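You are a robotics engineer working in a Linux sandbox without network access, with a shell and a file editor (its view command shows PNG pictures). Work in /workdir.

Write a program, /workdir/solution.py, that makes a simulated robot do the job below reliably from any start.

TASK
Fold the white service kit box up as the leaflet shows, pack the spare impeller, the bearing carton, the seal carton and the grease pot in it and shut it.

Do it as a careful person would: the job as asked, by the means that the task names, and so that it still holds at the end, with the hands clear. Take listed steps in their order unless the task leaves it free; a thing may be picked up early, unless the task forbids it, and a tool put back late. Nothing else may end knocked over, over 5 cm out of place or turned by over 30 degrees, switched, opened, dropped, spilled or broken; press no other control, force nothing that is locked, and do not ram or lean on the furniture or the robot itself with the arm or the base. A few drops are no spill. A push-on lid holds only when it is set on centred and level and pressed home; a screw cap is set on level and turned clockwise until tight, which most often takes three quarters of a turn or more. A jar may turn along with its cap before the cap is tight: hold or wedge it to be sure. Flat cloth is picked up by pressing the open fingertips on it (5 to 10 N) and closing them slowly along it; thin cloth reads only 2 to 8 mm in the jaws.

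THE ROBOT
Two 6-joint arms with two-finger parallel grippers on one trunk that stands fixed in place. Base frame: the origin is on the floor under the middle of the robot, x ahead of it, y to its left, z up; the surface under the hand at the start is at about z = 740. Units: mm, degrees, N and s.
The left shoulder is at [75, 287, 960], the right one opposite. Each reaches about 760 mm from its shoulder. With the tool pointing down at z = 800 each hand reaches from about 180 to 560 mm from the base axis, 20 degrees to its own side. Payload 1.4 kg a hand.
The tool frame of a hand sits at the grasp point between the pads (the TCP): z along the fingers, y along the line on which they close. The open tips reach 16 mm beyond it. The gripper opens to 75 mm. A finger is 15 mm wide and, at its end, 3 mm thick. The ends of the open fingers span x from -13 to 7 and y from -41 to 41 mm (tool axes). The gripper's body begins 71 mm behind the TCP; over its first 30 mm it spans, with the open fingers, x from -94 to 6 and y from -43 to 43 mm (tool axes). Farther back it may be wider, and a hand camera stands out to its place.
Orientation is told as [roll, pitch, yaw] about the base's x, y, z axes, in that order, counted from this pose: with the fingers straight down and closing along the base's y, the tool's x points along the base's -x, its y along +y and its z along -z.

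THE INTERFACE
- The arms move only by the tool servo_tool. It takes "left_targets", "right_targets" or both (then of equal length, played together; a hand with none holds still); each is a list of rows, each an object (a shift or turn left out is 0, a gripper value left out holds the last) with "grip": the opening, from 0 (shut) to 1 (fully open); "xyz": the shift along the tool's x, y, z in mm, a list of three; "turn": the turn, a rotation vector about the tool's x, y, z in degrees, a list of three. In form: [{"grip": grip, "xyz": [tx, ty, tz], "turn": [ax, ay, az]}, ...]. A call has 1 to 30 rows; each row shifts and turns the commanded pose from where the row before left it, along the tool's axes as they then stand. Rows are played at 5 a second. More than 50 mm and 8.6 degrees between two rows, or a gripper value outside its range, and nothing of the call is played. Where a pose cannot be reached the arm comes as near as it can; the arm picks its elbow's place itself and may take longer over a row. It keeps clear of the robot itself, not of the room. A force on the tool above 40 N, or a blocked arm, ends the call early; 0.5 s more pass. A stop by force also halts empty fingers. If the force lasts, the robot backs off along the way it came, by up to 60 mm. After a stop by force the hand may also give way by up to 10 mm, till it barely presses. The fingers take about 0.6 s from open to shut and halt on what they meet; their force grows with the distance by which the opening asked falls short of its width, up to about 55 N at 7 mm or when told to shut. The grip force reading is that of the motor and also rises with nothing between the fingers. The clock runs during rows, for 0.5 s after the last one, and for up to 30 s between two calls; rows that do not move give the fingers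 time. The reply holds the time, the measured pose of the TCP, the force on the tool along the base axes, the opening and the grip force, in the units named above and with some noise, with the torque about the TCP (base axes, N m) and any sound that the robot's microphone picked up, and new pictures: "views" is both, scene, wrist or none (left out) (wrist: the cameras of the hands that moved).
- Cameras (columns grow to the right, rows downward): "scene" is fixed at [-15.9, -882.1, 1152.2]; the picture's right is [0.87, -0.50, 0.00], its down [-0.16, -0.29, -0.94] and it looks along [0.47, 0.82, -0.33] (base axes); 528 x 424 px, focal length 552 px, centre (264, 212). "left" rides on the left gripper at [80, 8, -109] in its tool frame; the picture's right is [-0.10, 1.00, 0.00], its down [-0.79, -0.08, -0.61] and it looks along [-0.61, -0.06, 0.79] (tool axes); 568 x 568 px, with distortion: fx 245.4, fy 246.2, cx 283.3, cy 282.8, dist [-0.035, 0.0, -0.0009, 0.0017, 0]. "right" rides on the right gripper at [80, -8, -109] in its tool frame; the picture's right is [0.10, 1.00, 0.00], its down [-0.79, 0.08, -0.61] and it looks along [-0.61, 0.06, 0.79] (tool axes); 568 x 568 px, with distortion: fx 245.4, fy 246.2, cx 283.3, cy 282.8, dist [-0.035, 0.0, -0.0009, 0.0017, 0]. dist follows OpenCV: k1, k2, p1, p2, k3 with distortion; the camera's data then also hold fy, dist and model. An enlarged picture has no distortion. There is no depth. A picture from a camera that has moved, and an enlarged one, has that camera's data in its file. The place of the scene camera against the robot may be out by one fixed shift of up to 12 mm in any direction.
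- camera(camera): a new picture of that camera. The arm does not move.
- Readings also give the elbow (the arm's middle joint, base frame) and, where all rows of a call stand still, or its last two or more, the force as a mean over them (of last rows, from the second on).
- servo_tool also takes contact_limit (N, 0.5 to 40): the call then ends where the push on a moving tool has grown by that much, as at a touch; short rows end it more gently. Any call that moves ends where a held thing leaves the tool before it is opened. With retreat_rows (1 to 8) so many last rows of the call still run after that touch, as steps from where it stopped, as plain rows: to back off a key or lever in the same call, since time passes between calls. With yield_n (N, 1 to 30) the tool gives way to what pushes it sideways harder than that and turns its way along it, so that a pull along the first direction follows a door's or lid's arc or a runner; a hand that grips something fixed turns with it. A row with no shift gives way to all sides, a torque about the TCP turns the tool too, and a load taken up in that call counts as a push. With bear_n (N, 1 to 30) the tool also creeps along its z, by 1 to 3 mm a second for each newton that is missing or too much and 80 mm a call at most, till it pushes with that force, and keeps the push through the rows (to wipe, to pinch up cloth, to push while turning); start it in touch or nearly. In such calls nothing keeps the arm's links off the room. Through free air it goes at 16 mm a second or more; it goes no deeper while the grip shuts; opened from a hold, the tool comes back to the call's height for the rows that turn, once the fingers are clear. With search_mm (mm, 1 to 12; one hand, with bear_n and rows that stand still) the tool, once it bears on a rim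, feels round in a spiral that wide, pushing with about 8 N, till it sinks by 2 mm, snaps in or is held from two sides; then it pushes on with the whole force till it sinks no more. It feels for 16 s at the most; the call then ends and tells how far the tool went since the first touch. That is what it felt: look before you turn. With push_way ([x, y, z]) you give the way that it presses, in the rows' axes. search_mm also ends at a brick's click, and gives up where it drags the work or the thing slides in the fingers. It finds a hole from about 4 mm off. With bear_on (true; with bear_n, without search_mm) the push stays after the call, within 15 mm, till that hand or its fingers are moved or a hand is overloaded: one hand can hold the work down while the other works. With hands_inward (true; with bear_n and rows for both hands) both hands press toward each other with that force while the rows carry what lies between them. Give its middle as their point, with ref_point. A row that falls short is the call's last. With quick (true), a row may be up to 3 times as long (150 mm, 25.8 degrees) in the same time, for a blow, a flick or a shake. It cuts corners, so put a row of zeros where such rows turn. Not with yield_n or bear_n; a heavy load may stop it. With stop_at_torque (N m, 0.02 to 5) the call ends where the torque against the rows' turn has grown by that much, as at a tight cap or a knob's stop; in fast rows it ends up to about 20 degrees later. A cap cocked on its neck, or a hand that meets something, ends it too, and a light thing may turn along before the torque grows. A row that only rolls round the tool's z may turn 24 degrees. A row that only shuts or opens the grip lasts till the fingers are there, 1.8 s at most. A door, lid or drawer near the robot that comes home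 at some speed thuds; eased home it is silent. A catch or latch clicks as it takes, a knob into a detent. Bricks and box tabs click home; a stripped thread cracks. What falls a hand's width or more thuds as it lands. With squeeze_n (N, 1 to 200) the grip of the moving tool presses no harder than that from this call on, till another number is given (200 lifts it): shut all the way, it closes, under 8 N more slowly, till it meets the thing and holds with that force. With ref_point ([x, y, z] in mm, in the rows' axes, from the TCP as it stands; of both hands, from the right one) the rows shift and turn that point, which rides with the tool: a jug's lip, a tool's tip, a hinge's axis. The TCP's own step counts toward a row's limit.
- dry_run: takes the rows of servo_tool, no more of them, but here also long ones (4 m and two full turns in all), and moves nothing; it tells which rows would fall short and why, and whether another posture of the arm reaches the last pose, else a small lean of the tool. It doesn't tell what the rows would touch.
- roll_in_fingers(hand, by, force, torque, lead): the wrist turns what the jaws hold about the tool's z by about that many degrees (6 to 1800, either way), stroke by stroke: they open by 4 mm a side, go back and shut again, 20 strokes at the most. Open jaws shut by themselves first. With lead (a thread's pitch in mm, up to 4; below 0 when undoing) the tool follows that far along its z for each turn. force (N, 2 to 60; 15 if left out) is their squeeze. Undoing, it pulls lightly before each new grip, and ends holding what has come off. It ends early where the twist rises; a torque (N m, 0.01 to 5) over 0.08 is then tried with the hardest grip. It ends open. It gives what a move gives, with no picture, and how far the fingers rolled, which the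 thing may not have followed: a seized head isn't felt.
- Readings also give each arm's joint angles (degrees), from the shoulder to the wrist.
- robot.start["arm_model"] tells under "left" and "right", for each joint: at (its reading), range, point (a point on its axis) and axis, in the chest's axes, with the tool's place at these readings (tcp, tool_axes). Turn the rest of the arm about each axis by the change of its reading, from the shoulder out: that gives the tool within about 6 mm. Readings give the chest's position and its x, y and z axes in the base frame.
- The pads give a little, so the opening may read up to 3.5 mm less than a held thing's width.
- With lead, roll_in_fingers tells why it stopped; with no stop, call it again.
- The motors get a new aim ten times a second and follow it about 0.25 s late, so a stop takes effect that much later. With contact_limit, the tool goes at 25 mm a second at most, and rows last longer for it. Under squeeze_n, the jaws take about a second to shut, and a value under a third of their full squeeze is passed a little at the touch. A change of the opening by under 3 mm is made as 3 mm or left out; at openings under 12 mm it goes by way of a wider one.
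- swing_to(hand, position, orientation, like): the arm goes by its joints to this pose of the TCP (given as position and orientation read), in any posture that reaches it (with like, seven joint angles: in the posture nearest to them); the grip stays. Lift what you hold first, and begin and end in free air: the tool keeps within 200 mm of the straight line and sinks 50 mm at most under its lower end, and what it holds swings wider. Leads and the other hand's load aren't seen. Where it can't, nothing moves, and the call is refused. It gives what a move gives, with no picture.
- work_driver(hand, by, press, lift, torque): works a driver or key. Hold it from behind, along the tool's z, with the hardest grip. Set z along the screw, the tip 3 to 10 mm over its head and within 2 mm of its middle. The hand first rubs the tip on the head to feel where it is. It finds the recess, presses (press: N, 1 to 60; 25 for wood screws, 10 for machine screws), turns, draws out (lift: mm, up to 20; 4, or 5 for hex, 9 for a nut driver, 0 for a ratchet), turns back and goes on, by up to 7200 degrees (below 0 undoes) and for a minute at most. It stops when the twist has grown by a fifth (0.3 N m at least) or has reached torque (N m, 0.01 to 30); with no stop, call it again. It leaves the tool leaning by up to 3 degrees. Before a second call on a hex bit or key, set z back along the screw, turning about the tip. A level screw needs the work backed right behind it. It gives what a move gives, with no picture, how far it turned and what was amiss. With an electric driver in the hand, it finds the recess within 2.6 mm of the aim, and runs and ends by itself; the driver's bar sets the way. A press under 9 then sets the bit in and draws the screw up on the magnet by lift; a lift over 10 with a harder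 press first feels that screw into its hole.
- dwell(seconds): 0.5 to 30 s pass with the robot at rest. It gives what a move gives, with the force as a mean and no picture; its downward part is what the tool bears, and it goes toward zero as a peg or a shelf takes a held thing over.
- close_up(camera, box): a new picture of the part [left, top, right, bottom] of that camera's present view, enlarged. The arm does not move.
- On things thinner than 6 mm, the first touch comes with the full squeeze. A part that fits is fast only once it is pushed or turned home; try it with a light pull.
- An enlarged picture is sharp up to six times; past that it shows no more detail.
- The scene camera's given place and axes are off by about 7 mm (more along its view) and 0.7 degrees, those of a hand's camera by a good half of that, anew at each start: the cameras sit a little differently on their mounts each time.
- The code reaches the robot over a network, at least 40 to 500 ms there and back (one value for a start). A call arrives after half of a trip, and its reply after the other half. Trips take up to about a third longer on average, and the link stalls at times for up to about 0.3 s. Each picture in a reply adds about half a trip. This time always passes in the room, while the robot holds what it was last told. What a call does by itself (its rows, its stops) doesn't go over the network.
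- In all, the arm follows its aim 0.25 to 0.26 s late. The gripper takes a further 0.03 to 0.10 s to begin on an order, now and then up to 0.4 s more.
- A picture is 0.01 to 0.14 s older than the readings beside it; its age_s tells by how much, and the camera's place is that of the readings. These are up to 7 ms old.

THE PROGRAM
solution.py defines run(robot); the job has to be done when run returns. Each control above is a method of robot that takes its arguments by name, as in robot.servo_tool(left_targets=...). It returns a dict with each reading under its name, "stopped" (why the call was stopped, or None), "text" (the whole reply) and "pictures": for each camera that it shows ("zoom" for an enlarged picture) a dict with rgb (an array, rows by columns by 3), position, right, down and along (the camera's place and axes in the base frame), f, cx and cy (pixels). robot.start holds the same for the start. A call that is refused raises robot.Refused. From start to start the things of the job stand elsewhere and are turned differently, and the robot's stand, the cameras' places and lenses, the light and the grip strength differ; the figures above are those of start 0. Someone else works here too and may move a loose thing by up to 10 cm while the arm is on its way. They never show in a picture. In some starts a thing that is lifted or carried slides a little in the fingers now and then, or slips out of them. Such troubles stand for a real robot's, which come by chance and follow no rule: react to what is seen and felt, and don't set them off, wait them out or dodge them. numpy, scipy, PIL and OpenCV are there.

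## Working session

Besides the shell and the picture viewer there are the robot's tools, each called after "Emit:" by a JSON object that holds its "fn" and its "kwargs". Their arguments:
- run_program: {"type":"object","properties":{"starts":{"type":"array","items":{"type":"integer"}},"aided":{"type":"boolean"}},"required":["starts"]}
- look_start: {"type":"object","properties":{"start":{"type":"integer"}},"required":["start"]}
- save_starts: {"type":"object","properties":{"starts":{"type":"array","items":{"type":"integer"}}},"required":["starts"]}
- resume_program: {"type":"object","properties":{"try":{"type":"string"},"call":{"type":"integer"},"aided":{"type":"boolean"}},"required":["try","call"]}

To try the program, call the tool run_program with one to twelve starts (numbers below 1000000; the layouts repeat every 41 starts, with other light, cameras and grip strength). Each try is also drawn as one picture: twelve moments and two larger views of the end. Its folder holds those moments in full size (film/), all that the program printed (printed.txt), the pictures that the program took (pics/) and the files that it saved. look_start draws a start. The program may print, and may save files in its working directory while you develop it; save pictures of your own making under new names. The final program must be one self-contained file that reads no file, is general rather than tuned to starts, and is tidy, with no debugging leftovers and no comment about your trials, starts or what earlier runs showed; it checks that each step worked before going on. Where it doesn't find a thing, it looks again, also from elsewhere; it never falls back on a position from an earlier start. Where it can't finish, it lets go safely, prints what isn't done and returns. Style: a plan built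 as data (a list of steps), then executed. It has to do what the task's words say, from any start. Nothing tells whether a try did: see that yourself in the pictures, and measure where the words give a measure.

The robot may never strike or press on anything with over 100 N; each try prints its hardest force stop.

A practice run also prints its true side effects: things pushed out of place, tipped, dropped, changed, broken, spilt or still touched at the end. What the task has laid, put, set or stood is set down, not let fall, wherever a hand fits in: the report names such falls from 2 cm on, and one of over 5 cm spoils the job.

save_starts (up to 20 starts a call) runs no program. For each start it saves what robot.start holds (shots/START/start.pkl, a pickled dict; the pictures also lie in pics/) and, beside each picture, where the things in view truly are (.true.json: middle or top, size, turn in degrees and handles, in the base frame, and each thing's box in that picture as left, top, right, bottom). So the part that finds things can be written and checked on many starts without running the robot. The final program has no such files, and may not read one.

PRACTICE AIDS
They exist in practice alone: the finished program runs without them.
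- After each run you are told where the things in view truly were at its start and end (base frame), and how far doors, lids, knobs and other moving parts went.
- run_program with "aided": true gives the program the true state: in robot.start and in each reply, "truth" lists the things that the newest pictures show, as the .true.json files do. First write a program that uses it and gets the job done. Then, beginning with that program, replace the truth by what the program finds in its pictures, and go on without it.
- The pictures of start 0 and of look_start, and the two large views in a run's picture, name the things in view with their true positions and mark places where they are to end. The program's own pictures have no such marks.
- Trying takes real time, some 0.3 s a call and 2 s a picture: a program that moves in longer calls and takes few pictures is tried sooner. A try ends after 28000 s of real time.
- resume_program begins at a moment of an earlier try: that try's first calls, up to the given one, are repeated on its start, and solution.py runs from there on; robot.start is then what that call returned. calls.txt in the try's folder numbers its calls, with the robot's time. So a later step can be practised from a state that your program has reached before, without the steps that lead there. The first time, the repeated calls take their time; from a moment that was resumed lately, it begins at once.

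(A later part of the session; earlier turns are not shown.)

```bash
cd /workdir; cat src/p4_folding.py
```

```text
# --------------------------------------------------------------------------- folding

CREASE_MOMENT = 1.35e-3     # N m for each mm of a crease's length, once it yields
CREASE_YIELD, CREASE_SET = 10.0, 0.56
SETTING_TIME = 5.0          # s for which a fold is held; it then keeps 0.6 of its angle


def rest_after(angle):
    """The angle to which a crease springs back from this one."""
    return CREASE_SET * max(angle - CREASE_YIELD, 0)


def crease_moment(name, rest, angle):
    """The moment that holds a crease at an angle, N m."""
    share = np.clip((angle - rest) / (rest / CREASE_SET + CREASE_YIELD - rest), 0, 1)
    return CREASE_MOMENT * norm(PANEL[name].corners[1] - PANEL[name].corners[0]) * share


def crease_frame(box, name, along):
    """A point on a crease, the ways out to the panel when flat, along the crease and up."""
    panel = PANEL[name]
    out, axis, up = (box.way(way, panel.parent) for way in (panel.out, panel.axis, Z))
    return box.point(panel.hinge, panel.parent) + axis * along, out, axis, up


def edge_spots(name):
    """Places along a crease from which the panel's far edge is straight ahead."""
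    panel = PANEL[name]
    offsets = panel.corners - panel.hinge
    ends = offsets[offsets @ panel.out > panel.width - 0.5] @ panel.axis
    shares = (0.4, 0.6) if name == "inner wall" else (0.2, 0.5, 0.8)
    return [ends.min() + np.ptp(ends) * share for share in shares]


def rolled(out, up, roll, flip, lean):
    """Tool axes that close across a crease, with the hand's top rolled inward and leaned along it."""
    y, z = flip * (out * cosd(roll) + up * sind(roll)), out * sind(roll) - up * cosd(roll)
    return np.c_[cross(y, z), y, z] @ turn(Y, lean)


def lowest_x(axes):
    """The x of the fingertips' end that comes lowest."""
    return 0.5 - 5.5 * np.clip(axes[2, 0] * 10, -1, 1)


def cleared(aim):
    """The pose above an aim from which the hand is free to travel."""
    return aim.backed(45).shifted(35 * Z)


def pressing(spots, force, against=np.zeros(3), shapes=()):
    """The path and its variants for shut fingers that press the card down while the box takes these shapes."""
    def path(box, spot, heading, ahead, aside):
        axes = tool_axes(np.array([ahead, aside, -1]), turn(Z, heading) @ X)
        aim = Aim(box.point([*spot, CARD]), axes, 0, np.array([lowest_x(axes), 0, TIP]), against - force * Z)
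        return [replace(pose, shape=shape) for shape in ({}, *shapes) for pose in (aim, cleared(aim))]
    return path, product(spots, range(0, 360, 45), (-0.2, 0.1, 0.4), (-0.8, -0.4, 0, 0.4, 0.8))


def steadiness(bench, work, holds):
    """For each hold, a margin against the work turning the box on the table or tipping it over the table's edge."""
    edge = np.array([bench.edge, 0, TABLE])
    turning = abs(cross(work.p - holds.p[:, None], work.force)[..., 2]).max(1) / (36 * np.maximum(-holds.force[:, 2], 12))
    pinning = cross(holds.p - edge, holds.force)[:, 1] + cross(work.p - edge, work.force)[:, 1].min()
    return np.minimum(25 * (1 - turning), pinning / 20)


class Hold:
    """While it lasts, the helping hand presses the card down, and the working hand is at its first aim."""

    def __init__(self, rig, path, ways, helping, helps):
        self.rig, self.path, self.helping = rig, path, helping
        self.hand, self.way, self.help = rig.choose_pair(path, ways, helping, helps, partial(steadiness, rig.bench))

    def __enter__(self):
        rig, helper = self.rig, other(self.hand)
        aims = self.path(rig.box, *self.way)
        rig.approach(self.hand, aims[0])
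        rig.look(self.hand)
        press, above = self.helping(rig.box, *self.help)[:2]
        rig.travel(helper, above)
        rig.land({helper: press})
        rig.belief.nudged(1.5, 0.4)
        rig.look(self.hand)
        return self

    def __exit__(self, trouble, *_):
        rig, helper = self.rig, other(self.hand)
        if not trouble:
            rig.go(helper, rig.aim[helper].eased(), cleared(rig.aim[helper]), step=20)


def lift_edge(rig, name, span=64):
    """Start a fold: one fingertip presses inside the crease, the other squeezes the edge, the hand rolls."""
    width = PANEL[name].width
    pressing_down, rolling = (-3.5, 23, -1.5, 7), [(0, 27, 4.5, 7), (4, 27, 4.5, 7), (9, 27, 4.5, 6.5), (15, 26, 4.5, 5.5), (22, 24, 4.5, 4)]

    def straddle(box, along, flip, roll, press=0.0, lift=0.0, inward=0.0, opening=FULL_OPENING, bite=0):
        hinge, out, _, up = crease_frame(box, name, along)
        axes, force = rolled(out, up, roll, flip, 0), lift * (up * cosd(roll) - out * sind(roll))
        tip = np.array([lowest_x(axes), -flip * (opening / 2 + np.clip(1.5 + roll / 3, 0, 3)), TIP])
        return Aim(hinge - out * (span + 3 - width) + up * CARD / 2, axes, opening, tip,
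                   force - press * up - inward * out, cross(flip * axes[:, 1] * opening / 1000, force), bite)

    def squeezing(box, along, flip, roll, press, lift, inward):
        return straddle(box, along, flip, roll, press, lift, inward, span - roll / 6, 26)

    def path(box, *way):
        return [*[squeezing(box, *way, *state) for state in (*rolling[::-1], pressing_down)], straddle(box, *way, -3).shifted(35 * Z)]

    def at(*state):
        return squeezing(box, *way, *state).shifted(off)

    hand, way = rig.choose(path, product(edge_spots(name), (1, -1)))
    rig.approach(hand, path(rig.box, *way)[-1], rig.sweep(hand, path(rig.box, *way)))
    rig.look(hand)
    box = rig.box
    rig.go(hand, straddle(box, *way, -3.5).shifted(10 * Z), step=15)
    rig.go(hand, straddle(box, *way, -3.5, 2), step=4, rest=1)
    touch = straddle(box, *way, -3.5, 2, 0, 1.5, span)
    rig.track(hand, [touch] * 2, most=6, step=3, rest=2)
    off = rig.where(hand) - touch.p
    squeeze, pressed = (12, 14, 10)[rig.attempt % 3], at(*pressing_down)
    stages = [(replace(pressed, bite=0), {})] * 2 + [(pressed, {"rest": 3, "squeeze_n": force}) for force in (7, squeeze)]
    stages += [(at(*state), {"swing": 0.8, "persist": 2}) for state in rolling]
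    trim = 0.0
    for aim, options in stages:
        rig.go(hand, replace(aim, force=aim.force + trim * Z), **options)
        trim = np.clip(trim + 0.6 * (aim.force - rig.felt(hand))[2], -7, 4)
    loose = [straddle(box, *way, *state).shifted(off + up * Z) for *state, up in ((5, 8, 0), (5, 8), (-3, 40))]
    rig.go(hand, at(5, 14, 0, 4), *loose, rest=1, persist=2)
    rig.go(hand, loose[-1].shifted(35 * Z), step=25, squeeze_n=200)


def raise_edge(rig, name, angle, tip, thrust):
    """Start a fold: the pad of an open finger thrusts against the edge of `tip` and carries it up."""
    width = (PANEL[tip].hinge - PANEL[name].hinge) @ PANEL[name].out + PANEL[tip].width

    def touch(box, along, flip, skew, a, onward=0.0, thrust=0.0, lead=0.0):
        hinge, out, _, up = crease_frame(box, name, along)
        axes = rolled(out, up, 0.2 * a - 5, flip, 0) @ turn(Z, skew)
        pad = np.array([0.5, flip * FULL_OPENING / 2, TIP - min(width * sind(box.angle(name)) + CARD / 2, 10)])
        force = onward * (up * cosd(a) - out * sind(a)) - thrust * min(1, (100 - a) / 85) * (out * cosd(a) + up * sind(a))
        return Aim(hinge + width * (out * cosd(a + lead) + up * sind(a + lead)), axes, FULL_OPENING, pad, force, shape={name: a})

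    def path(box, *way):
        rest = box.angle(name)
        beside = touch(box, *way, rest).shifted(7 * box.way(PANEL[name].out, PANEL[name].parent))
        return [beside.shifted((18 + width * sind(angle)) * Z), beside, *[touch(box, *way, a, need + 0.6, thrust, 300 / width) for a in (rest, 15, angle)]]

    need = crease_moment(name, 0, 90) / width * 1000
    out = rig.box.way(PANEL[name].out)
    with Hold(rig, path, product(edge_spots(tip), (1, -1), (0, -12, 12)), *pressing(behind(name), 10 + 1.2 * thrust, 0.35 * thrust * out)) as hold:
        hand, way, box = hold.hand, hold.way, rig.box
        rest, beside = box.angle(name), path(box, *way)[1]
        rig.go(hand, beside.shifted(8 * Z))
        rig.go(hand, replace(beside, force=-1.5 * Z), step=4, rest=1)
        rig.go(hand, touch(box, *way, rest, -1.5, 2), rest=1)
        rig.go(hand, touch(box, *way, rest, -1, thrust))
        low, a, extra = rig.where(hand)[2] - width * sind(rest), rest, 0.0
        for _ in range(25):
            aim = touch(box, *way, a, need + extra, thrust, 300 / width)
            rig.go(hand, aim, step=3)
            before, a = a, np.degrees(np.arcsin(np.clip((rig.where(hand)[2] - low) / width, 0, 1)))
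            extra += 0.6 * (a - before < 120 / width)
            if a > angle or extra > 2.5 or (touch(box, *way, a).p - rig.where(hand)) @ out > 25:
                break
        rig.go(hand, rig.here(hand).shifted(5 * out), path(box, *way)[0])


def behind(name, backs=(50, 90, 130)):
    """Places on a panel's parent that lie behind its crease."""
    panel, parent = PANEL[name], PANEL[PANEL[name].parent]
    spots = [panel.hinge - panel.out * back + panel.axis * along for back in backs for along in range(-60, 61, 30)]
    return [tuple(spot[:2]) for spot in spots if (spot @ parent.normals.T < (parent.corners * parent.normals).sum(1) - 14).all()]


def pushing(box, name, along, roll, flip, lean, need, depth, opening=0):
    """A finger whose back touches a panel's outside near its edge; `need` N at the edge turn the panel."""
    panel = PANEL[name]
    out, radial, onward = box.way(panel.out), box.way(panel.out, name), box.way(Z, name)
    angle = (atand(radial[2], radial @ out) + 45) % 360 - 45
    edge = box.point(panel.hinge + panel.axis * along + panel.out * panel.width - Z * CARD / 2, name)
    axes = rolled(out, Z, roll, flip, lean)
    if angle < 90 + roll:       # the edge lies against the finger's back, where only friction carries it up
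        p = edge + (out * sind(roll) - Z * cosd(roll)) * depth + flip * axes[:, 1] * (3 + depth / 6)
        slope = min(90 - angle, 9 - roll)
        force = (Z * sind(slope) - out * cosd(slope)) * need / sind(angle + slope)
    else:
        p = edge - radial * depth * 0.8 - onward * (1 + 3.5 * cosd(angle - 90 - roll))
        force = onward * need * panel.width / (panel.width - depth * 0.8)
    return Aim(p, axes, opening, np.array([lowest_x(axes), -flip * opening / 2, TIP]), force)


def fold_over(rig, name, angle):
    """Push a lifted panel over to an angle while the other hand holds its parent down."""
    width = PANEL[name].width

    def path(box, along, flip, lean, first, last):
        rest, out = box.angle(name), box.way(PANEL[name].out)

        def at(a):
            roll, depth = np.interp(a, (30, 90), (first, last)), np.interp(a, (60, 90), (min(width * sind(rest), 12), 12))
            need = np.interp(a, (22, 36, 60, 90), (900, 1150, 1150, 900)) * crease_moment(name, rest, a + 4) / width
            need += np.interp(a, (134, 146), (0, 4))        # then the ears bend too
            return replace(pushing(box.folded({name: a}), name, along, roll, flip, lean, need, depth), shape={name: a})
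        beside = at(rest).eased().shifted(8 * out)
        pushes = [at(a) for a in np.r_[np.linspace(rest, 132, 10), np.linspace(132, angle, 4)[1:]]]
        back = [at(a).eased() for a in np.linspace(angle, 0.55 * angle, 4)[1:]]
        return [beside.shifted(30 * Z), beside, *pushes, *back, back[-1].shifted(4 * out + 35 * Z)]

    ways = product(edge_spots(name), (1, -1), (-25, 0, 25, 45), np.array([-30, -20]) + max(rig.box.angle(name), 10), (0, 20))
    with Hold(rig, path, ways, *pressing(behind(name, (50, 90)), 20, shapes=[{name: a} for a in (90, 120, angle)])) as hold:
        hand, aims, out = hold.hand, path(rig.box, *hold.way), rig.box.way(PANEL[name].out)
        rig.go(hand, aims[0], aims[1].shifted(8 * Z), step=15)
        rig.go(hand, replace(aims[1], force=-Z), step=3, rest=1)
        off = Z * np.clip((rig.where(hand) - aims[1].p)[2], -2, 3)
        rig.go(hand, aims[1].shifted(off + 1.5 * Z), aims[2].shifted(off + 1.5 * Z), aims[3].shifted(off - 2 * Z), step=3, rest=1)
        off = off + out * np.clip((rig.where(hand) - aims[3].p) @ out, -12, 0)
        aims = [aim.shifted(off) for aim in aims]
        rig.go(hand, *[aim.shifted(-3 * Z) for aim in aims[4:6]], step=3)
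        rig.track(hand, aims[6:-4] + aims[-5:-4] * 2, free=rig.box.way(PANEL[name].axis), step=4)
        rig.wait(SETTING_TIME)
        rig.go(hand, *aims[-4:], step=15)


def twist_ear(rig, name, last=154):
    """Pinch an ear from above and turn it round its crease while the other hand holds the base."""
    ear, side = PANEL[name], PANEL[name].parent

    def path(box, flip, upright, lean, ahead):
        rest = box.angle(name)

        def at(a, opening=CARD, upright=upright):
            shape = {side: upright, name: a}
            bent = box.folded(shape)
            out, top = bent.way(ear.out, name), bent.way(PANEL[side].out, name)
            pinch = bent.point(ear.hinge + ear.out * (32 if flip < 0 else 36) + PANEL[side].out * 2, name)
            axes = tool_axes(-top * cosd(lean) + out * sind(lean), flip * out)
            torque = bent.way(ear.axis, name) * crease_moment(name, rest, a) * (opening == CARD)
            return Aim(pinch, axes, opening, torque=torque, bite=9 * (opening == CARD), shape=shape, touching=(name, side))
        first, final = replace(at(rest + ahead, 60), p=at(rest, 60, box.angle(side)).p, shape={}), at(90, 30, 87)
        return [first.backed(40), first, *[at(a) for a in np.linspace(rest + ahead, last, 6)],
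                at(90, upright=87).eased(), final, final.backed(40)]

    ways = product((1, -1), (78, 85), (-20, 0, 20), (0, 15))
    with Hold(rig, path, ways, *pressing(product((-40, 0, 40), (-120, -50, 50, 120)), 12)) as hold:
        hand, aims = hold.hand, path(rig.box, *hold.way)
        rig.go(hand, *aims[:2])
        rig.pinch(hand, aims[2], 30)
        rig.go(hand, *aims[3:-3], swing=7, rest=1)
        rig.wait(SETTING_TIME)
        rig.go(hand, *aims[-3:], swing=8, step=15, squeeze_n=200)


def tip_up(rig, name, angle):
    """Start a fold from its other end: one hand keeps the panel flat, the other pinches a side and tips the box up."""
    panel = PANEL[name]

    def tipped(a):
        return {name: a, "lying": name}

    def path(box, side, v, flip, lean):
        def at(a, opening=CARD, lift=0.0):
            shape = {**tipped(a), side: box.angle(side) - 0.25 * a * ("side" in name)}
            bent, wall = box.folded(shape), PANEL[side]
            axes = tool_axes(bent.way(Y * sind(lean) - wall.out * cosd(lean), side), bent.way(flip * Y))
            return Aim(bent.point(wall.hinge + 33 * wall.out + v * Y, side), axes, opening, force=lift * bent.way(Z),
                       bite=9 * (opening == CARD), shape=shape, touching=(side,))
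        lifting = [at(a, lift=2.5) for a in np.linspace(0, angle, 7)[1:]]
        return [at(0, 30).backed(45), at(0, 30), at(0), *lifting, *[at(a) for a in np.linspace(angle, 0, 5)[1:]], at(0, 30), at(0, 30).backed(45)]

    sides = [side for side in ("left side", "right side") if side != name]
    ways = product(sides, *(((-30, 30), (1, -1), (-30, 0, 30)) if "side" in name else ((-15,), (1, -1), (15, 30, 45, 55))))
    spots = [tuple(panel.hinge + 24 * panel.out + along * panel.axis)[:2] for along in (-40, -15, 15, 40)]
    with Hold(rig, path, ways, *pressing(spots, 21, shapes=[tipped(angle)])) as hold:
        hand, aims = hold.hand, path(rig.box, *hold.way)
        rig.go(hand, *aims[:2])
        rig.pinch(hand, aims[2], 30)
        rig.go(hand, *aims[3:9], swing=5)
        rig.wait(SETTING_TIME)
        rig.go(hand, *aims[9:11], swing=5)
    rig.go(hand, *aims[11:], swing=5, squeeze_n=200)


def swing_lid(rig, last=161):
    """Put the shut fingers behind the lifted lid and push it up and over, so that both its creases set."""
    def shape(a):
        return {"back wall": min(a, 90), "lid": max(a - 90, 0)}

    def path(box, along, flip, first, lean):
        rest = box.angle("back wall") + box.angle("lid")

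        def at(a, off=0.0, force=1.5, deep=1):
            bent = box.folded(shape(a))
            roll, under = np.interp(a, (20, 100, 160), (first, -25, -10)), np.interp(a, (20, 60, 150), (15, 20, 80))
            gap = max(under * sind(roll + 90 - a), 0) + 4 + off
            axes = rolled(box.way(Y), Z, roll, flip, lean)
            return Aim(bent.point([along, 343 - under * deep, -gap], "flap"), axes, 0, force=bent.way(force * Z, "flap"),
                       shape=shape(a), touching=("flap",), alone=a > 125)
        back = [replace(at(a, force=0), shape={}, touching=("flap", "lid"), alone=True) for a in np.linspace(last, 80, 4)[1:]]
        return [at(rest, 12, 0, -1.5), at(rest, 12, 0), *map(at, np.r_[np.linspace(rest, 125, 7), np.linspace(125, last, 4)[1:]]), *back, back[-1].backed(40)]

    ways = product((-45, 0, 45), (1, -1), (-55, -40), (-30, 0, 30))
    with Hold(rig, path, ways, *pressing(product((-45, 0, 45), (-40, -25)), 14, shapes=[shape(125)])) as hold:
        hand, aims = hold.hand, path(rig.box, *hold.way)
        rig.go(hand, *aims[:9], step=15)
    for name, angle in shape(125).items():
        rig.belief.expect(name, angle, 10)
    rig.park(other(hand))
    rig.go(hand, *aims[9:-4], step=15)
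    rig.wait(SETTING_TIME)
    rig.go(hand, *aims[-4:], step=20)


def change_to(box, goal):
    return np.r_[goal[:2] - box.place[:2], wrapped(goal[2] - box.place[2])]


def carry(rig, goal):
    """Pinch a standing wall and slide the box to a new place."""
    change = change_to(rig.box, goal)

    def path(box, u, v, flip, lean):
        thick = CARD if abs(u) > 90 else 10
        axes = rolled(box.way(X if thick == CARD else Y), Z, 0, flip, lean)
        first = Aim(box.point([u, v, 36]), axes, thick, bite=9, touching=tuple(INDEX))
        aims = []
        for share in np.linspace(0, 1, 5):
            moved = Box(box.place + change * share, box.angles)
            aims.append(replace(first, p=moved.point([u, v, 36]), axes=moved.axes @ box.axes.T @ axes, shape={"place": tuple(moved.place)}))
        before, after = (replace(aim, opening=30, bite=0) for aim in (aims[0], aims[-1]))
        return [before.backed(40), before, *aims, after, after.backed(40)]

    walls = {"left side": (-96.5, -30), "right side": (96.5, -30), "inner wall": (0, -83.2)}
    spots = [spot for name, spot in walls.items() if rig.box.angle(name) > 80]
    hand, way = rig.choose(path, [(*spot, flip, lean) for spot, flip, lean in product(spots, (1, -1), (-30, 0, 30))])
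    aims = path(rig.box, *way)
    rig.approach(hand, aims[0], rig.sweep(hand, aims))
    rig.look(hand)
    aims = path(rig.box, *way)
    rig.go(hand, *aims[:2])
    rig.pinch(hand, aims[2], 30)
    rig.go(hand, *aims[3:-2], step=12, rest=2)
    rig.belief.x[PLACE] += change
    rig.go(hand, *aims[-2:], squeeze_n=200)


def twist_panel(rig, name, pinches, carried, last):
    """Pinch a panel of the lid and turn it round its crease while the other hand holds the base.

    `pinches` are places on the flat blank; `carried` are the angles by which the lid may give way meanwhile."""
    panel, moving = PANEL[name], (name, "back wall", "lid")

    def path(box, pinch, flip, lean, ahead, given):
        rest = np.array([box.angle(crease) for crease in moving])

        def at(angles, opening=CARD):
            shape = dict(zip(moving, angles))
            bent, inward = box.folded(shape), turn(Z, lean) @ -Y
            axes = tool_axes(bent.way(inward, name), bent.way(flip * cross(inward, Z), name))
            torque = bent.way(panel.axis, name) * crease_moment(name, rest[0], angles[0]) * (opening == CARD)
            return Aim(bent.point([*pinch, CARD / 2], name), axes, opening, torque=torque, bite=9 * (opening == CARD),
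                       shape=shape, touching=(name,))
        first, final = rest + [ahead, 0, 0], np.array([last, *(rest[1:] + given * np.array([0.6, 0.4]))])
        start = replace(at(first, 40), p=at(rest).p, shape={})
        loose = max(0.6 * last, first[0]), *(rest[1:] + final[1:]) / 2
        return [start.backed(35), start, *map(at, np.linspace(first, final, 7)), at(loose).eased(), at(loose, 22), at(loose, 22).backed(30)]

    ways = product(pinches, (1, -1), (-45, -30, -15, -7, 0, 7, 15, 30, 45), (0, 20), carried)
    with Hold(rig, path, ways, *pressing(product((-55, 0, 55), (-45, -10)), 12)) as hold:
        hand, aims = hold.hand, path(rig.box, *hold.way)
        rig.go(hand, *aims[:2])
        rig.pinch(hand, aims[2], 40)
        for aim in aims[3:-3]:
            rig.go(hand, aim, swing=7, persist=2)
        rig.wait(SETTING_TIME)
        rig.go(hand, *aims[-3:], swing=8, step=15, squeeze_n=200, persist=2)


def twist_wing(rig, name):
    twist_panel(rig, name, [(123 * np.sign(PANEL[name].hinge[0]), 274)], (0, -15), 154)


def twist_flap(rig):
    """The flap is left well short of square: it then presses on the front wall and keeps the lid shut."""
    twist_panel(rig, "flap", [(-40, 329), (40, 329)], (0, -12), 100)


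def shut_lid(rig):
    """One hand stands the back wall up and lowers the lid; the other holds the front wall as a shoehorn for the flap."""
    def horn(box, u, flip, lean):
        def at(roll, gap, down=0):
            return Aim(box.point([u, -78, 54]), rolled(box.way(-Y), Z, -roll, flip, lean), gap,
                       np.array([0.5, -flip * gap / 2, TIP - 11]), -down * Z, touching=tuple(INDEX))
        return [at(45, 40, 3), at(45, 40).shifted(60 * Z), at(45, 27, 4), at(35, 30, 1), at(25, 35), at(14, 40), at(14, 40).backed(50)]

    def path(box, along, flip, lean, last):
        back, lid = box.angle("back wall"), box.angle("lid")

        def at(upright, over, reach, push, drag=0.0, off=0.0):
            a, shape = upright + over, {"back wall": upright, "lid": over}
            bent, axes = box.folded(shape), rolled(box.way(Y), Z, np.interp(a, (45, 110, 180), (-60, -45, last)), flip, lean)
            spot = [along, 137.5 + reach, -off - np.interp(a, (45, 90, 160), (8, 4, 0))]
            return Aim(bent.point(spot, "lid"), axes, 0, force=bent.way([0, drag * push, push], "lid"), shape=shape, touching=("lid",))
        reach, low = np.interp(back + lid, (45, 85), (140, 15)), max(back, 42)
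        sliding = [at(back + (low - back) * share, lid + 10 * share, reach + (15 - reach) * share, 0.5 + share) for share in (0, 0.33, 0.67, 1)]
        rising = [at(a, lid + 14, 18, np.interp(a, (42, 90), (1, 3.5))) for a in np.linspace(low, 90, 4)[1:]]
        climbing = [at(90, *state, 0.6) for state in ((57, 35, 3.5), (61, 65, 2.5), (63, 95, 2), (64, 115, 2))]
        closing = [at(90, over, 110, push, 0.2) for over, push in ((63, 4), (66, 7), (72, 8), (78, 8), (82, 9))]
        return [at(back, lid, reach, 0, off=15).backed(35), at(back, lid, reach, 0, off=15), *sliding, *rising, *climbing, *closing,
                at(90, 90, 110, 12, 0.2)]

    with Hold(rig, path, product((-30, 0, 30), (1, -1), (-30, 0, 30), (-30, -15)), horn, product((-25, 0, 25), (1, -1), (-20, 0, 20))) as hold:
        hand, helper, aims = hold.hand, other(hold.hand), path(rig.box, *hold.way)
        horns = horn(rig.box, *hold.help)
        rig.go(helper, horns[2], step=4, rest=1)
        for aim in aims[:14]:
            rig.go(hand, aim, step=8)
            if (rig.where(hand) - aim.p) @ rig.box.way(Y) > 28:
                raise Trouble("the lid is caught")
        for aim in horns[3:6]:
            rig.go(helper, aim, swing=3)
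        for aim in aims[14:-1]:
            rig.go(hand, aim, step=4, rest=1)
        rig.go(helper, horns[6])
    for share in (0.1, 0.4, 0.7, 1):
        if rig.where(hand)[2] > aims[-1].p[2]:
            rig.go(hand, replace(aims[-1], force=aims[-1].force * share), step=3, rest=2)
    rig.wait(SETTING_TIME)
    rig.go(hand, aims[-1].eased().shifted(15 * Z), step=5)
    rig.go(hand, aims[-1].eased().shifted(120 * Z + 60 * rig.box.way(Y)), step=20)


def roll_front(rig, opening=58):
    """Push the front wall up and the inner wall over it, then squeeze the two until the tabs click."""
    names = "front wall", "wall top", "inner wall"

    def straddle(box, along, flip, lean, v, z, gap, roll=0, inner=False, **load):
        """The fingertip outside the wall, or the inner one, is at v and z."""
        axes = rolled(box.way(-Y), Z, roll, flip, lean)
        return Aim(box.point([-along, v, z]), axes, gap, np.array([lowest_x(axes), (0.5 - inner) * flip * gap, TIP]),
                   shape=dict(zip(names, (90, 90, np.interp(z, (20, 52), (90, 10))))), **load)

    def from_flat(box, roll, *way):
        rest, out = [box.angle(name) for name in names], box.way(-Y)

        def push(angles, need, depth=14):
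            shape = dict(zip(names, angles))
            tilt = np.interp(sum(angles), (40, 120), (-10, roll))
            return replace(pushing(box.folded(shape), "inner wall", way[0], tilt, *way[1:], need, depth, opening), shape=shape)
        under = push(rest, 0.6, 18)
        beside = under.eased().shifted(12 * out)
        rising = [under] + [push((a, rest[1] + 4, rest[2] + 3), 2.2, 18) for a in np.linspace(rest[0] + 10, 90, 6)]
        over = [push((88, a, 10), 4) for a in np.linspace(15, 60, 4)]
        down = [straddle(box, *way, -48, z, 56, inner=True, force=pull * out - 7 * Z) for z, pull in ((59, 2), (49, 1.5), (43, 0))]
        return [beside.shifted(40 * Z), beside, *rising, *over, *down]

    def from_half_rolled(box, _, *way):
        """The outer finger stands the front wall up before the inner one comes down on the inner wall."""
        rest, out = box.angle(names[0]), box.way(-Y)
        rising = [replace(straddle(box, *way, -89 - 35 * cosd(a), 35 * sind(a), 62, -25, force=-push * out), shape={names[0]: a}, touching=names)
                  for a, push in zip(np.linspace(rest, 88, 4), (0, 2, 4, 6))]
        beside = rising[0].shifted(12 * out)
        return [beside.shifted(45 * Z), beside, *rising, straddle(box, *way, -90, 35, 44, -10, force=-4 * out - 7 * Z, touching=names)]

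    def squeezes(box, way, z):
        """Lift the tabs over the base to their slots, then draw the inner wall down."""
        return [straddle(box, *way, -88, z, 10, tilt, force=-down * Z, bite=10, touching=names)
                for tilt, down in ((5, 3), (-6, 3), (10, 7), (10, 18))]

    def path(box, *way):
        begun = sum(box.angle(name) for name in names) > 125
        return (from_half_rolled if begun else from_flat)(box, *way) + squeezes(box, way[1:], 9)

    ways = product((0, 10), (-15, 15), (1, -1), (-20, 0, 20))
    with Hold(rig, path, ways, *pressing([(u, v) for u in (-20, 0, 20) for v in (30, 50)], 18)) as hold:
        hand, box, way, aims = hold.hand, rig.box, hold.way[1:], path(rig.box, *hold.way)
        rig.go(hand, *aims[:2])
        for aim in aims[2:-4]:
            rig.go(hand, aim, step=6, persist=3)
        rig.heard = ""
        for down in (3, 10, 16):
            rig.go(hand, straddle(box, *way, -87.5, 9, 31, 5, force=-down * Z), step=5, rest=1, squeeze_n=10, persist=3)
            if rig.where(hand)[2] < TABLE + 15:
                break
        for z in (11, 17, 17):
            for aim, squeeze in zip(squeezes(box, way, z), (45, 45, 8, 12)):
                if "click" not in rig.heard:
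                    rig.go(hand, aim, rest=3, squeeze_n=squeeze, persist=3)
            if "click" in rig.heard:
                break
            rig.go(hand, *[straddle(box, *way, -90, up, 17, 5) for up in (9, 20)], step=5, rest=1, persist=3)
        free, top = straddle(box, *way, -95, 12, 24), straddle(box, *way, -83.5, 54, 0)
        rig.go(hand, free, free.backed(58), top.shifted(12 * Z), step=20, squeeze_n=200)
        if "click" in rig.heard:
            rig.go(hand, top, replace(top, force=-18 * Z), step=4, rest=2)
            rig.go(hand, top, top.backed(40), step=15)


def drag(rig, goal, force=12):
    """Slide the blank over the table, pressing it down with both hands."""
    start, change = rig.box.place, 1.1 * change_to(rig.box, goal)
    spots = [list(product((-50, 0, 50), vs)) for vs in ((-120, -50), (160, 220))]
    count = int(max(norm(change[:2]) / 20, abs(change[2]) / 5)) + 1

    def path(box, spot, heading, ahead, aside, count=1):
        axes = tool_axes(np.array([ahead, aside, -1]), turn(Z, heading) @ X)
        points = [Box(start + change * share, box.angles).point([*spot, CARD]) for share in np.linspace(0, 1, count + 1)]
        pull = unit(points[1] - points[0]) * 0.42 * force
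        aims = [Aim(p, axes, 0, np.array([lowest_x(axes), 0, TIP]), pull - force * Z) for p in points]
        return [aims[0].eased().shifted(40 * Z), *aims, aims[-1].eased().shifted(40 * Z)]

    ways = [list(product(part, range(0, 360, 90), (-0.2, 0.1, 0.4, 0.7), (-0.4, 0, 0.4))) for part in spots]
    hand, *chosen = rig.choose_pair(path, ways[0], path, ways[1], lambda work, holds: 99 + 0 * holds.opening)
    paths = {h: path(rig.box, *way, count) for h, way in zip((hand, other(hand)), chosen)}
    rig.approach(hand, paths[hand][0])
    rig.travel(other(hand), paths[other(hand)][0])
    rig.look(hand)
    rig.move({h: [aims[1].eased(), replace(aims[1], force=-force * Z), *aims[1:-1]] for h, aims in paths.items()}, step=8, rest=2)
    spots = [rig.where(h) for h in paths]
    rig.move({h: [rig.here(h), rig.here(h).shifted(60 * Z)] for h in paths}, step=20)
    before = [aims[1].p for aims in paths.values()]
    turned = atand(*(spots[1] - spots[0])[1::-1]) - atand(*(before[1] - before[0])[1::-1])
    middle = np.mean(spots, 0) + turn(Z, turned) @ (rig.box.origin - np.mean(before, 0))
    rig.belief.x[PLACE] = *middle[:2], start[2] + wrapped(turned)
    rig.belief.nudged(0.15 * norm(change[:2]), 0.15 * abs(change[2]))
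```

```bash
cd /workdir; cat src/p5_packing.py src/p6_plan.py
```

```text
# --------------------------------------------------------------------------- keeping track of things

def survey(rig):
    """Find the blank, the bench and the items, and learn the errors of the arms and cameras."""
    views = list(rig.first.values())
    find_blank(rig, views)
    rig.bench = find_bench(views, rig.box)
    for hand in HANDS:
        s, middle, fingers = side_of(hand), rig.box.point([0, 30, 0]), []
        out = unit((middle - shoulder(hand)) * [1, 1, 0])
        near = middle - out * max((middle - shoulder(hand)) @ out - 400, 30) + 110 * Z
        aims = [Aim(np.array([350, -380.0 * s, 950]), turn(Z, -5 * s) @ DOWN @ turn(Y, -25), FULL_OPENING)]
        for heading, pitch, roll, back in ((0, 10, 0, 40), (-60, 25, 20, -10), (60, 25, -25, 20), (0, 40, 0, 30), (80, 15, 25, -20)):
            axes = turn(cross(out, Z), pitch) @ turn(out, roll * s) @ tool_axes(-Z, turn(Z, heading * s) @ -out)
            aims.append(Aim(near - out * back, axes, FULL_OPENING))
        for aim in aims:
            if min(rig.margins(hand, [aim], rig.box).values()) > 3:
                rig.approach(hand, aim)
                fingers.append(rig.view(hand, FINGER_WINDOW))
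                views.append(rig.view(hand))
                rig.belief.see_box(views[-1])
        rig.park(hand)
        rig.belief.see_fingers(fingers + [rig.view(hand, FINGER_WINDOW)])
    views += look_round(rig)
    for view in views:
        view.eye, view.axes = rig.belief.camera(*view.source, rig.belief.x)
    rig.bench = find_bench(views, rig.box)
    spot_items(rig, views)


def find_blank(rig, views):
    """Try the flat blank either way round; if neither fits, look from the watch posts too."""
    for _ in range(2):
        fits = []
        for yaw in (0, 180):
            belief = deepcopy(rig.belief)
            belief.x[PLACE] = find_box(views, Box((420, 0, yaw), 0 * rig.box.angles), np.arange(yaw - 90, yaw + 90, 6))
            belief.nudged(15, 3)
            fits.append((sum(belief.see_box(copy(view)) or 0 for view in views) / len(views), belief))
        share, belief = max(fits, key=lambda fit: fit[0])
        rig.belief.x[PLACE] = belief.x[PLACE]
        if share > 0.55:
            rig.belief = belief
            for view in views:
                view.eye, view.axes = belief.camera(*view.source, belief.x)
            return
        rig.bench = find_bench(views, rig.box)
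        views = look_round(rig)
    raise Trouble("the blank was not found")


def look_round(rig):
    """Whole pictures from both watch posts and from the fixed camera."""
    for hand in sorted(HANDS, key=lambda hand: -rig.aim[hand].p[2]):
        rig.park(hand)
    return [rig.view(camera) for camera in (*HANDS, "scene")]


def inspect(rig, likely):
    """Measure the box from both watch posts; `likely` gives the creases that may have moved and their likely angles."""
    former = deepcopy(rig.belief)
    for name, angle in likely.items():
        rig.belief.expect(name, angle, 20)
    rig.belief.nudged(5, 2)
    try:
        rig.belief = measure_box(rig, former.box, list(likely))
    except Trouble:
        rig.belief = former
        raise
    for item in rig.items:
        if item.inside is not None:
            item.place = rig.box.point(item.inside)


def measure_box(rig, before, unsure):
    """The belief that fits the box best: it is sought where it should be, then farther and farther afield."""
    for hand in sorted(HANDS, key=lambda hand: -rig.aim[hand].p[2]):
        rig.park(hand)
    fits = []
    for reach in (0, 60, 220):
        belief = deepcopy(rig.belief)
        if reach:
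            yaws = belief.x[PLACE][2] + np.arange(-1, 1.01, 20 / reach) * reach / 4
            belief.x[PLACE] = find_box(look_round(rig), belief.box, yaws, reach)
        corners = np.r_[belief.box.corners(), Box(belief.box.place, before.angles).corners()]
        views = [rig.close_view(hand, corners, 20) for hand in HANDS]
        fits.append(fit_box(belief, views, before, unsure))
        if fits[-1][0] > 0.7:
            break
    share, belief = max(fits, key=lambda fit: fit[0])
    if share < 0.5:
        raise Trouble("the box can't be made out")
    return belief


def fit_box(belief, views, before, unsure):
    """Find the box's place by its sure parts, then the unsure creases; returns the share of rim found and the belief.

    If that moves the box, the creases are sought once more from its new place."""
    for _ in range(3):
        trial = deepcopy(belief)
        if unsure:
            rough = deepcopy(belief)
            for view in views:
                rough.see_box(view, unsure)
            box = rough.box
            box = find_shape(views, [box, box.folded({name: before.angle(name) for name in unsure})], unsure)
            trial.x[PLACE] = box.place
            for name in unsure:
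                trial.expect(name, box.angle(name), 2)
        start = trial.box
        share = np.mean([trial.see_box(view) or 0 for view in views])
        if norm(trial.box.corners(["base"]) - start.corners(["base"])).max() < 3:
            break
        belief.x[PLACE] = trial.x[PLACE]
    return share, trial


def spot_items(rig, views):
    """Find the items that are lost, or whose places these views show bare."""
    for item in rig.items:
        if item.place is None or (bare_table(views, item.top(0.5)).mean() > 0.7
                                  and max(view.at(view.mask(item.colour), item.top(0.5)).mean() for view in views) < 0.2):
            place = find_item(views, item, rig.bench, rig.box)
            if place is not None:
                item.settle(place + Z * CARD * (rig.box.distances(place[None] + CARD * Z).min() < 2), rig.box)


def search(rig, item):
    """Look for a lost item from one place after another."""
    views = look_round(rig)
    posts = [(hand, x, y, heading) for x, y, heading in ((350, 380, 5), (400, 130, -30), (300, 450, 40)) for hand in HANDS]
    for hand, x, y, heading in posts:
        spot_items(rig, views)
        if item.place is not None:
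            return
        s = side_of(hand)
        with suppress(Trouble):
            rig.approach(hand, Aim(np.array([x, -s * y, 960.0]), turn(Z, -s * heading) @ DOWN @ turn(Y, -20), FULL_OPENING))
            views.append(rig.view(hand))
    raise Trouble(f"the {item.name} was not found")


# --------------------------------------------------------------------------- handling the items

SLOTS = list(product((-44, 44), (-32, 30)))     # where the items go: clear of the wings and the flap


def gripping(item, place, heading, pitch, opening, **rest):
    """The fingertips stand on either side of an item, level with its underside."""
    axes = turn(Z, heading) @ DOWN @ turn(Y, -pitch)
    return Aim(place, axes, opening, np.array([lowest_x(axes), 0, TIP]), item=item, **rest)


def taking(item):
    def path(box, heading, pitch):
        low = gripping(item, item.place, heading, pitch, FULL_OPENING)
        return [low.backed(55).shifted(-12 * low.axes[:, 0]), low.shifted(28 * Z), low]
    return path


def setting(item):
    def path(box, spot, heading, pitch):
        low = gripping(item, np.array(spot), heading, pitch, item.width, bite=12)
        loose = replace(low, opening=min(item.width + 14, FULL_OPENING), bite=0)
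        height = 40 + 40 * (spot[2] > TABLE + 1)
        return [low.shifted(height * Z), low, loose, loose.shifted(height * Z)]
    return path


def sight_item(rig, hand, item):
    """Measure an item's place in a close picture; returns by how much it was off, or None if it isn't there."""
    view = rig.close_view(hand, item.corners(), 45)
    seen = fit_item(view, item)
    if seen is None and item.inside is not None and view.at(view.mask("card") & ~view.mask(item.colour), item.top(0.5)).mean() < 0.5:
        return 0
    if seen is None:
        return item.lose()
    shift, turned = seen.place - item.place, item.square * ((seen.yaw - item.yaw + 45) % 90 - 45)
    item.settle(seen.place, rig.box)
    item.yaw += turned
    return norm(shift) + abs(turned) / 2


def plan_shift(rig, item, spots, headings, pitches):
    """The hand, and its ways to take an item and to set it down; a carton is best taken square on."""
    options = []
    for skews in ((0,), (-12, 12), (-24, 24)) if item.square else ((-30, 0, 30),):
        grips = [item.yaw + quarter + skew for quarter in range(0, 360, 90) for skew in skews]
        for hand, pitch in product(HANDS, pitches):
            takes = rig.rank(taking(item), product(grips, [pitch]), [hand])
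            sets = takes and rig.rank(setting(item), product(spots, headings, [pitch]), [hand])
            if sets:
                score = soft_min([takes[0].score, sets[0].score, 14]) - abs(pitch) / 15 - item.square * skews[-1] / 3
                options.append((score, hand, takes[0].way, sets[0].way))
    if not options:
        raise OutOfReach(f"the {item.name} can't be reached")
    return max(options, key=lambda option: option[0])[1:]


def shift_item(rig, item, spots, headings, pitches):
    """Take an item and set it down at one of these spots."""
    for _ in range(7):
        if item.place is None:
            search(rig, item)
        hand, (heading, pitch), (spot, *way) = plan_shift(rig, item, spots, headings, pitches)
        rig.approach(hand, taking(item)(rig.box, heading, pitch)[0])
        yaw, off = item.yaw, sight_item(rig, hand, item)
        if off is not None and off < 9:
            break
    else:
        raise Trouble(f"the {item.name} can't be made out")
    _, over, low = taking(item)(rig.box, heading + item.yaw - yaw, pitch)
    rig.go(hand, over, step=15, rest=1)
    rig.go(hand, low.shifted(4 * Z), replace(low, force=-1.5 * Z), step=6, rest=1)
    rise = rig.where(hand)[2] - low.p[2]
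    if rise > 13:
        raise Trouble(f"a finger landed on the {item.name}")
    low = low.shifted(max(rise + 0.5, 0) * Z)
    rig.go(hand, low, rest=1)
    rig.held[hand] = held = replace(low, opening=item.width, bite=12)
    rig.go(hand, held, rest=5, squeeze_n=20)
    rig.go(hand, held.shifted(40 * Z), step=10, rest=1)
    if abs(rig.opening(hand) - item.width) > 8:
        raise Trouble(f"the {item.name} is not in the fingers")
    box, spot = rig.box, np.array(spot)
    rig.approach(hand, setting(item)(box, spot, *way)[0])
    if spot[2] > TABLE + 1:
        rig.look(hand)
        spot = rig.box.point(box.local(spot))
    set_down(rig, hand, spot, *way)


def set_down(rig, hand, spot, heading, pitch):
    """Lower the held item until it bears on what is under it, then let go."""
    item = rig.held[hand].item
    above, low, loose, clear = setting(item)(rig.box, spot, heading, pitch)
    rig.go(hand, above, low.shifted(12 * Z), step=10, rest=1)
    rig.go(hand, replace(low, force=-3 * Z), step=4, rest=2)
    rise = max(rig.where(hand)[2] - low.p[2], 0) * Z
    rig.go(hand, low.shifted(rise), rest=1)
    rig.go(hand, loose.shifted(rise), rest=3, squeeze_n=200)
    del rig.held[hand]
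    item.settle(low.p, rig.box)
    item.yaw, item.missed = heading, ()
    rig.go(hand, clear, step=12, rest=1)
    sight_item(rig, hand, item)


def set_aside(rig, item, places):
    """Put an item on a bare spot that the box, at any of these places, leaves free."""
    spots = rig.bench.spots
    others = [thing.distances(spots) - 75 for thing in rig.items if thing is not item and thing.place is not None]
    free = np.min([Box(place, rig.box.angles).distances(spots).min(0) - 115 for place in places] + others, 0) > 0
    spots = spots[free & (abs(spots[:, 1]) > 380) & (spots[:, 1] * item.place[1] > 0)]
    spots = spots[np.argsort(norm(abs(spots[:, :2]) - [380, 450]))[:4]]
    shift_item(rig, item, list(map(tuple, spots)), range(-90, 91, 30), (-18, 0, 15, 30, 45))


def rake(rig, item, distance=130):
    """Draw an item nearer that lies too far for a grip: the arm reaches out flat and the fingertips press on its top."""
    def path(box, heading, dip, roll):
        out = turn(Z, heading) @ X
        axes = tool_axes(out * cosd(dip) - Z * sind(dip), -Z) @ turn(Z, roll)
        top = Aim(item.place + item.height * Z + 5 * out, axes, 0, np.array([lowest_x(axes), 0, TIP]), -3.5 * Z - 1.2 * out, item=item)
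        drawn = top.shifted(-distance * out)
        return [top.eased().shifted(40 * Z - 30 * out), top, drawn, drawn.eased().shifted(50 * Z)]

    hand, way = rig.choose(path, product(range(-30, 31, 10), (20, 27, 35), (-90, -75, -60, 60, 75, 90)))
    rig.approach(hand, path(rig.box, *way)[0])
    if sight_item(rig, hand, item) is None:
        raise Trouble(f"the {item.name} can't be made out")
    _, top, drawn, clear = path(rig.box, *way)
    rig.land({hand: top})
    start = rig.where(hand)
    rig.go(hand, drawn, step=8, rest=2)
    item.place = item.place + (rig.where(hand) - start) * [1, 1, 0]
    rig.go(hand, rig.here(hand), clear, step=15)


def packed(item):
    return item.inside is not None and abs(item.inside[:2] - SLOTS).max(1).min() < 13


def pack(rig, item):
    """Put an item in a free corner of the tray, after first fetching it nearer if need be."""
    if item.place is None:
        search(rig, item)
    box = rig.box
    spots = [box.point([*slot, CARD]) for slot in SLOTS]
    spots = [tuple(spot) for spot in spots
             if all(thing is item or thing.place is None or thing.distances(spot) > item.width / 2 + 3 for thing in rig.items)]
    own_row = [spot for spot in spots if (spot[1] - box.origin[1]) * item.place[1] > 0]
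    for choice in (own_row, spots):
        with suppress(OutOfReach):
            return shift_item(rig, item, choice, box.place[2] + np.arange(0, 360, 90 if item.square else 30), (0, 15))
    for fetch in (partial(set_aside, places=[box.place]), rake):
        with suppress(OutOfReach):
            return fetch(rig, item)
    item.lose()
    raise Trouble(f"the {item.name} is out of reach")


# --------------------------------------------------------------------------- the plan

@dataclass
class Step:
    """One piece of the job, tried until it is seen to be done."""
    name: str
    action: callable
    arguments: tuple
    stance: tuple               # where the box had best lie for it: x, y, yaw
    likely: dict                # the creases that it moves, and where they should come to rest (None: as they are)
    done: callable
    tries: int = 6
    afresh: tuple = ()          # earlier steps that are gone over again when it fails


def at_least(*bounds, leeway=0):
    """A check that creases, given as pairs of name and angle, have reached these angles, less the leeway for each try made."""
    return lambda rig: all(rig.box.angle(name) >= angle - leeway * min(rig.attempt, 3) for name, angle in bounds)


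def make_plan(rig):
    """The leaflet's steps, the packing and the shutting, for the way round that the blank lies."""
    lid_on_right = cosd(rig.box.place[2]) < 0
    near, far = ("right", "left") if lid_on_right else ("left", "right")

    def stance(x, y, yaw=180, inland=75):
        x = max(x, rig.bench.edge + inland)
        return (x, y, yaw) if lid_on_right else (x, -y, 180 - yaw)

    def fold(side, place):
        ears = {side.replace("side", ear): -4 for ear in ("front ear", "back ear")}
        return Step(f"fold the {side} up", fold_over, (side, 149), place, {side: 85, **ears}, at_least((side, 81)))

    near_side, far_side = near + " side", far + " side"
    close, roomy, middle, turned = stance(364, 30, inland=48), stance(420, 35, inland=125), stance(385, 25, inland=60), stance(415, -20, 160)
    _, place = find_stance(imagined(rig, rig.box.folded({near_side: 10})), fold(near_side, roomy))
    roomy = roomy if place is None else tuple(place)
    plan = [Step(f"lift the {near_side}", lift_edge, (near_side,), roomy, {near_side: 9}, at_least((near_side, 6.5)), tries=12),
            fold(near_side, roomy),
            Step(f"lift the {far_side}", tip_up, (far_side, 42), close, {far_side: 18}, at_least((far_side, 6.5))),
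            fold(far_side, close)]
    for end, side in product(("front", "back"), (far, near)):
        ear = f"{side} {end} ear"
        plan.append(Step(f"fold the {ear} in", twist_ear, (ear,), middle, {ear: 92, side + " side": 85}, at_least((ear, 86))))
    plan += [
        Step("lift the front wall", raise_edge, ("front wall", 50, "inner wall", 7), middle,
             {"front wall": 22, "wall top": 2, "inner wall": 2}, at_least(("front wall", 8))),
        Step("roll the front wall into its slots", roll_front, (), middle,
             {"front wall": 90, "wall top": 81, "inner wall": 98, near_side: 89, far_side: 89}, at_least(("front wall", 84))),
        Step("lift the back wall", tip_up, ("back wall", 58), turned, {"back wall": 22, "lid": 0}, at_least(("back wall", 12))),
        Step("fold the back wall up", swing_lid, (), turned, {"back wall": 48, "lid": 42}, at_least(("back wall", 36), ("lid", 25)))]
    giving, last = {"back wall": None, "lid": None}, stance(382, 20, 184)
    for wing, place in ((far + " wing", stance(400, -12, 134)), (near + " wing", stance(408, -5, 150))):
        plan.append(Step(f"fold the {wing} in", twist_wing, (wing,), place, {wing: 89, "flap": None, **giving}, at_least((wing, 83), leeway=4)))
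    plan.append(Step("fold the flap in", twist_flap, (), stance(390, 45, 208), {"flap": 55, **giving}, at_least(("flap", 46))))
    shut = Step("shut the lid", shut_lid, (), last, {"back wall": 89, "lid": 90, "flap": 84},
                at_least(("back wall", 84), ("lid", 85)), afresh=tuple(plan[-3:]))
    plan.append(Step("set the tray square", take_stance, (shut,), None, {}, partial(ready_for, shut)))
    for item in rig.items:
        plan.append(Step(f"pack the {item.name}", pack, (item,), None, {}, lambda rig, item=item: packed(item), tries=9))
    return plan + [shut]


def box_room(rig, place, likely={}):
    """How far the box at a place keeps from the leaflet and, with its raised parts, from the robot's platform."""
    corners = Box(place, rig.box.angles).folded({name: angle for name, angle in likely.items() if angle is not None}).corners()
    points = np.r_[corners, (corners + np.roll(corners, 1, 0)) / 2]
    return min(rig.bench.leaflet_room(points).min(), points[points[:, 2] > TABLE + 25, 0].min(initial=np.inf) - PLATFORM)


def way_is_free(rig, change):
    least = min(box_room(rig, rig.box.place) - 2, 6)
    return all(box_room(rig, rig.box.place + change * share) > least for share in np.linspace(0.15, 1.05, 7))


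def imagined(rig, box):
    """A double of the rig for thinking steps through with the box like this."""
    double = copy(rig)
    double.belief, double.rehearsing = deepcopy(rig.belief), True
    double.belief.x[PLACE], double.belief.x[ANGLES] = box.place, box.angles
    return double


def margin_at(rig, place, step):
    """The least margin that a step would have with the box at that place."""
    try:
        step.action(imagined(rig, Box(place, rig.box.angles)), *step.arguments)
    except Rehearsed as rehearsed:
        return min(rehearsed.args[0], (box_room(rig, place) - 8) / 3, (box_room(rig, place, step.likely) - 8) / 3)
    except OutOfReach:
        return -np.inf


STANCE_SPREAD = np.array([12, 35, 7.0])     # x, y and yaw: how far the box may lie from a stance
AMPLE = 3.0                                 # a margin that allows for the box lying a little off


def off_stance(rig, place):
    return abs(change_to(rig.box, place) / STANCE_SPREAD).max()


def find_stance(rig, step):
    """The margin and the place, as near to a step's stance as can be, at which the box has room and the arms can do it."""
    if off_stance(rig, step.stance) < 1 and (margin := margin_at(rig, rig.box.place, step)) > AMPLE - 2:
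        return margin, rig.box.place
    offsets = sorted(grid(range(-5, 6), range(-4, 5), range(-4, 5)).reshape(-1, 3), key=norm)
    places = (place for place in step.stance + offsets * STANCE_SPREAD
              if place[0] > rig.bench.edge + 42 and min(box_room(rig, place), box_room(rig, place, step.likely)) > 8)
    best = -np.inf, None
    for k, place in enumerate(sorted(islice(places, 200), key=lambda place: not way_is_free(rig, change_to(rig.box, place)))):
        best = max(best, (margin_at(rig, place, step), place), key=lambda entry: entry[0])
        if best[0] > max(AMPLE - k / 15, rig.spare):
            break
    return best


def lies_well(rig, step, margin, goal, moves):
    """Whether the box is near enough to the goal found for a step; the more moves it has had, the less is asked."""
    off = off_stance(rig, goal)
    return off < 0.25 or (off < 0.8 + 0.3 * moves and margin_at(rig, rig.box.place, step) > min(margin, AMPLE) - 2 - moves)


def ready_for(step, rig):
    margin, goal = find_stance(rig, step)
    return goal is not None and lies_well(rig, step, margin, goal, 2 * rig.attempt)


def make_room(rig, places):
    """Set aside the items that the box would come near at any of these places."""
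    spot_items(rig, look_round(rig))
    for item in rig.items:
        if item.place is None:
            search(rig, item)
        if item.inside is None and min(Box(place, rig.box.angles).distances(item.place[None]).min() for place in places) < 75:
            set_aside(rig, item, places)


def move_box(rig, goal):
    """Bring the box toward a goal: in one go if it can be, else as far as the leaflet and the arms allow."""
    start, change = rig.box.place, change_to(rig.box, goal)
    make_room(rig, [start + change * share for share in np.linspace(0, 1, 6)])
    for part in ((1, 1, 1), (0.5, 0.5, 0.5), (1, 1, 0), (0, 0, 1), (0, 1, 0), (1, 0, 0), (0.25, 0.25, 0.25)):
        if abs(change * part / STANCE_SPREAD).max() > 0.25 and way_is_free(rig, change * part):
            for action in (carry, drag)[:1 + (rig.box.angle("back wall") < 5 and rig.box.angle("front wall") < 5)]:
                with suppress(OutOfReach):
                    return action(rig, start + change * part)
    raise Trouble("the box can't be moved to where it is needed")


def take_stance(rig, step):
    """Move the box until the step can be done where it lies."""
    margin, goal = find_stance(rig, step)
    if goal is None:
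        raise Trouble("there is no place for the box at which that can be done")
    for moves in range(6):
        if lies_well(rig, step, margin, goal, moves):
            return
        move_box(rig, goal)
        inspect(rig, dict.fromkeys(("back wall", "lid") if rig.box.angle("back wall") > 10 else ()))


def let_go(rig):
    """After trouble: take the load off the hands, set down what is held, open and draw back."""
    working = [hand for hand in HANDS if norm(rig.aim[hand].tcp - watch_post(hand).tcp) > 25]
    if working:
        with suppress(Trouble):
            rig.move({hand: [rig.here(hand)] for hand in working})
    for hand, held in list(rig.held.items()):
        with suppress(Trouble):
            if rig.opening(hand) > held.opening - 15:
                rig.travel(hand, held.shifted(40 * Z))
                set_down(rig, hand, held.p, atand(-held.axes[0, 1], held.axes[1, 1]), np.degrees(np.arcsin(-held.axes[2, 0])))
        if rig.held.pop(hand, None):
            held.item.lose()
    for hand in sorted(working, key=lambda hand: -rig.where(hand)[2]):
        loose = replace(rig.here(hand), opening=min(rig.opening(hand) + 14, FULL_OPENING), bite=0)
        escapes = [[loose.backed(25), loose.backed(45).shifted(15 * Z)], [loose.backed(12), loose.backed(12).shifted(45 * Z)],
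                   [loose.shifted(15 * Z), loose.shifted(20 * Z + 40 * unit(watch_post(hand).p - loose.p))]]
        rooms = [min(rig.margins(hand, aims, rig.box)[limit].min() for limit in ("joints", "body", "leaflet")) for aims in escapes]
        with suppress(Trouble):
            rig.go(hand, loose, rest=2, squeeze_n=200)
            rig.go(hand, *escapes[np.argmax(np.minimum(rooms, -2))])


def went_well(rig, step, action, *arguments):
    """Do a part of a step; at any trouble, tell of it and let go."""
    try:
        action(rig, *arguments)
    except Trouble as trouble:
        print(f"{step.name}: {trouble}")
        let_go(rig)
        return False
    return True


def try_once(rig, step):
    """Bring the box to where a step can be done, do the step and look at what came of it."""
    if not step.stance or went_well(rig, step, take_stance, step):
        went_well(rig, step, step.action, *step.arguments)
    if not went_well(rig, step, inspect, step.likely):
        went_well(rig, step, inspect, step.likely)


def perform(rig, step):
    """Try a step until it is seen to be done; returns whether it is."""
    rig.caution = dict.fromkeys(rig.caution, 0)
    for rig.attempt in range(step.tries):
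        if step.done(rig):
            return True
        for part in (*step.afresh * (rig.attempt % 2), step):
            try_once(rig, part)
    return step.done(rig)


def run(robot):
    rig, to_do = Rig(robot), None
    try:
        survey(rig)
        to_do = make_plan(rig)
        while to_do and perform(rig, to_do[0]):
            to_do.pop(0)
    except (Trouble, robot.Refused) as trouble:
        print(trouble)
        let_go(rig)
    if to_do is None:
        print("Not done: the box is not folded, packed or shut.")
    elif to_do:
        print("Not done:", ", ".join(step.name for step in to_do))
    else:
        print("The box is folded, packed and shut.")
```

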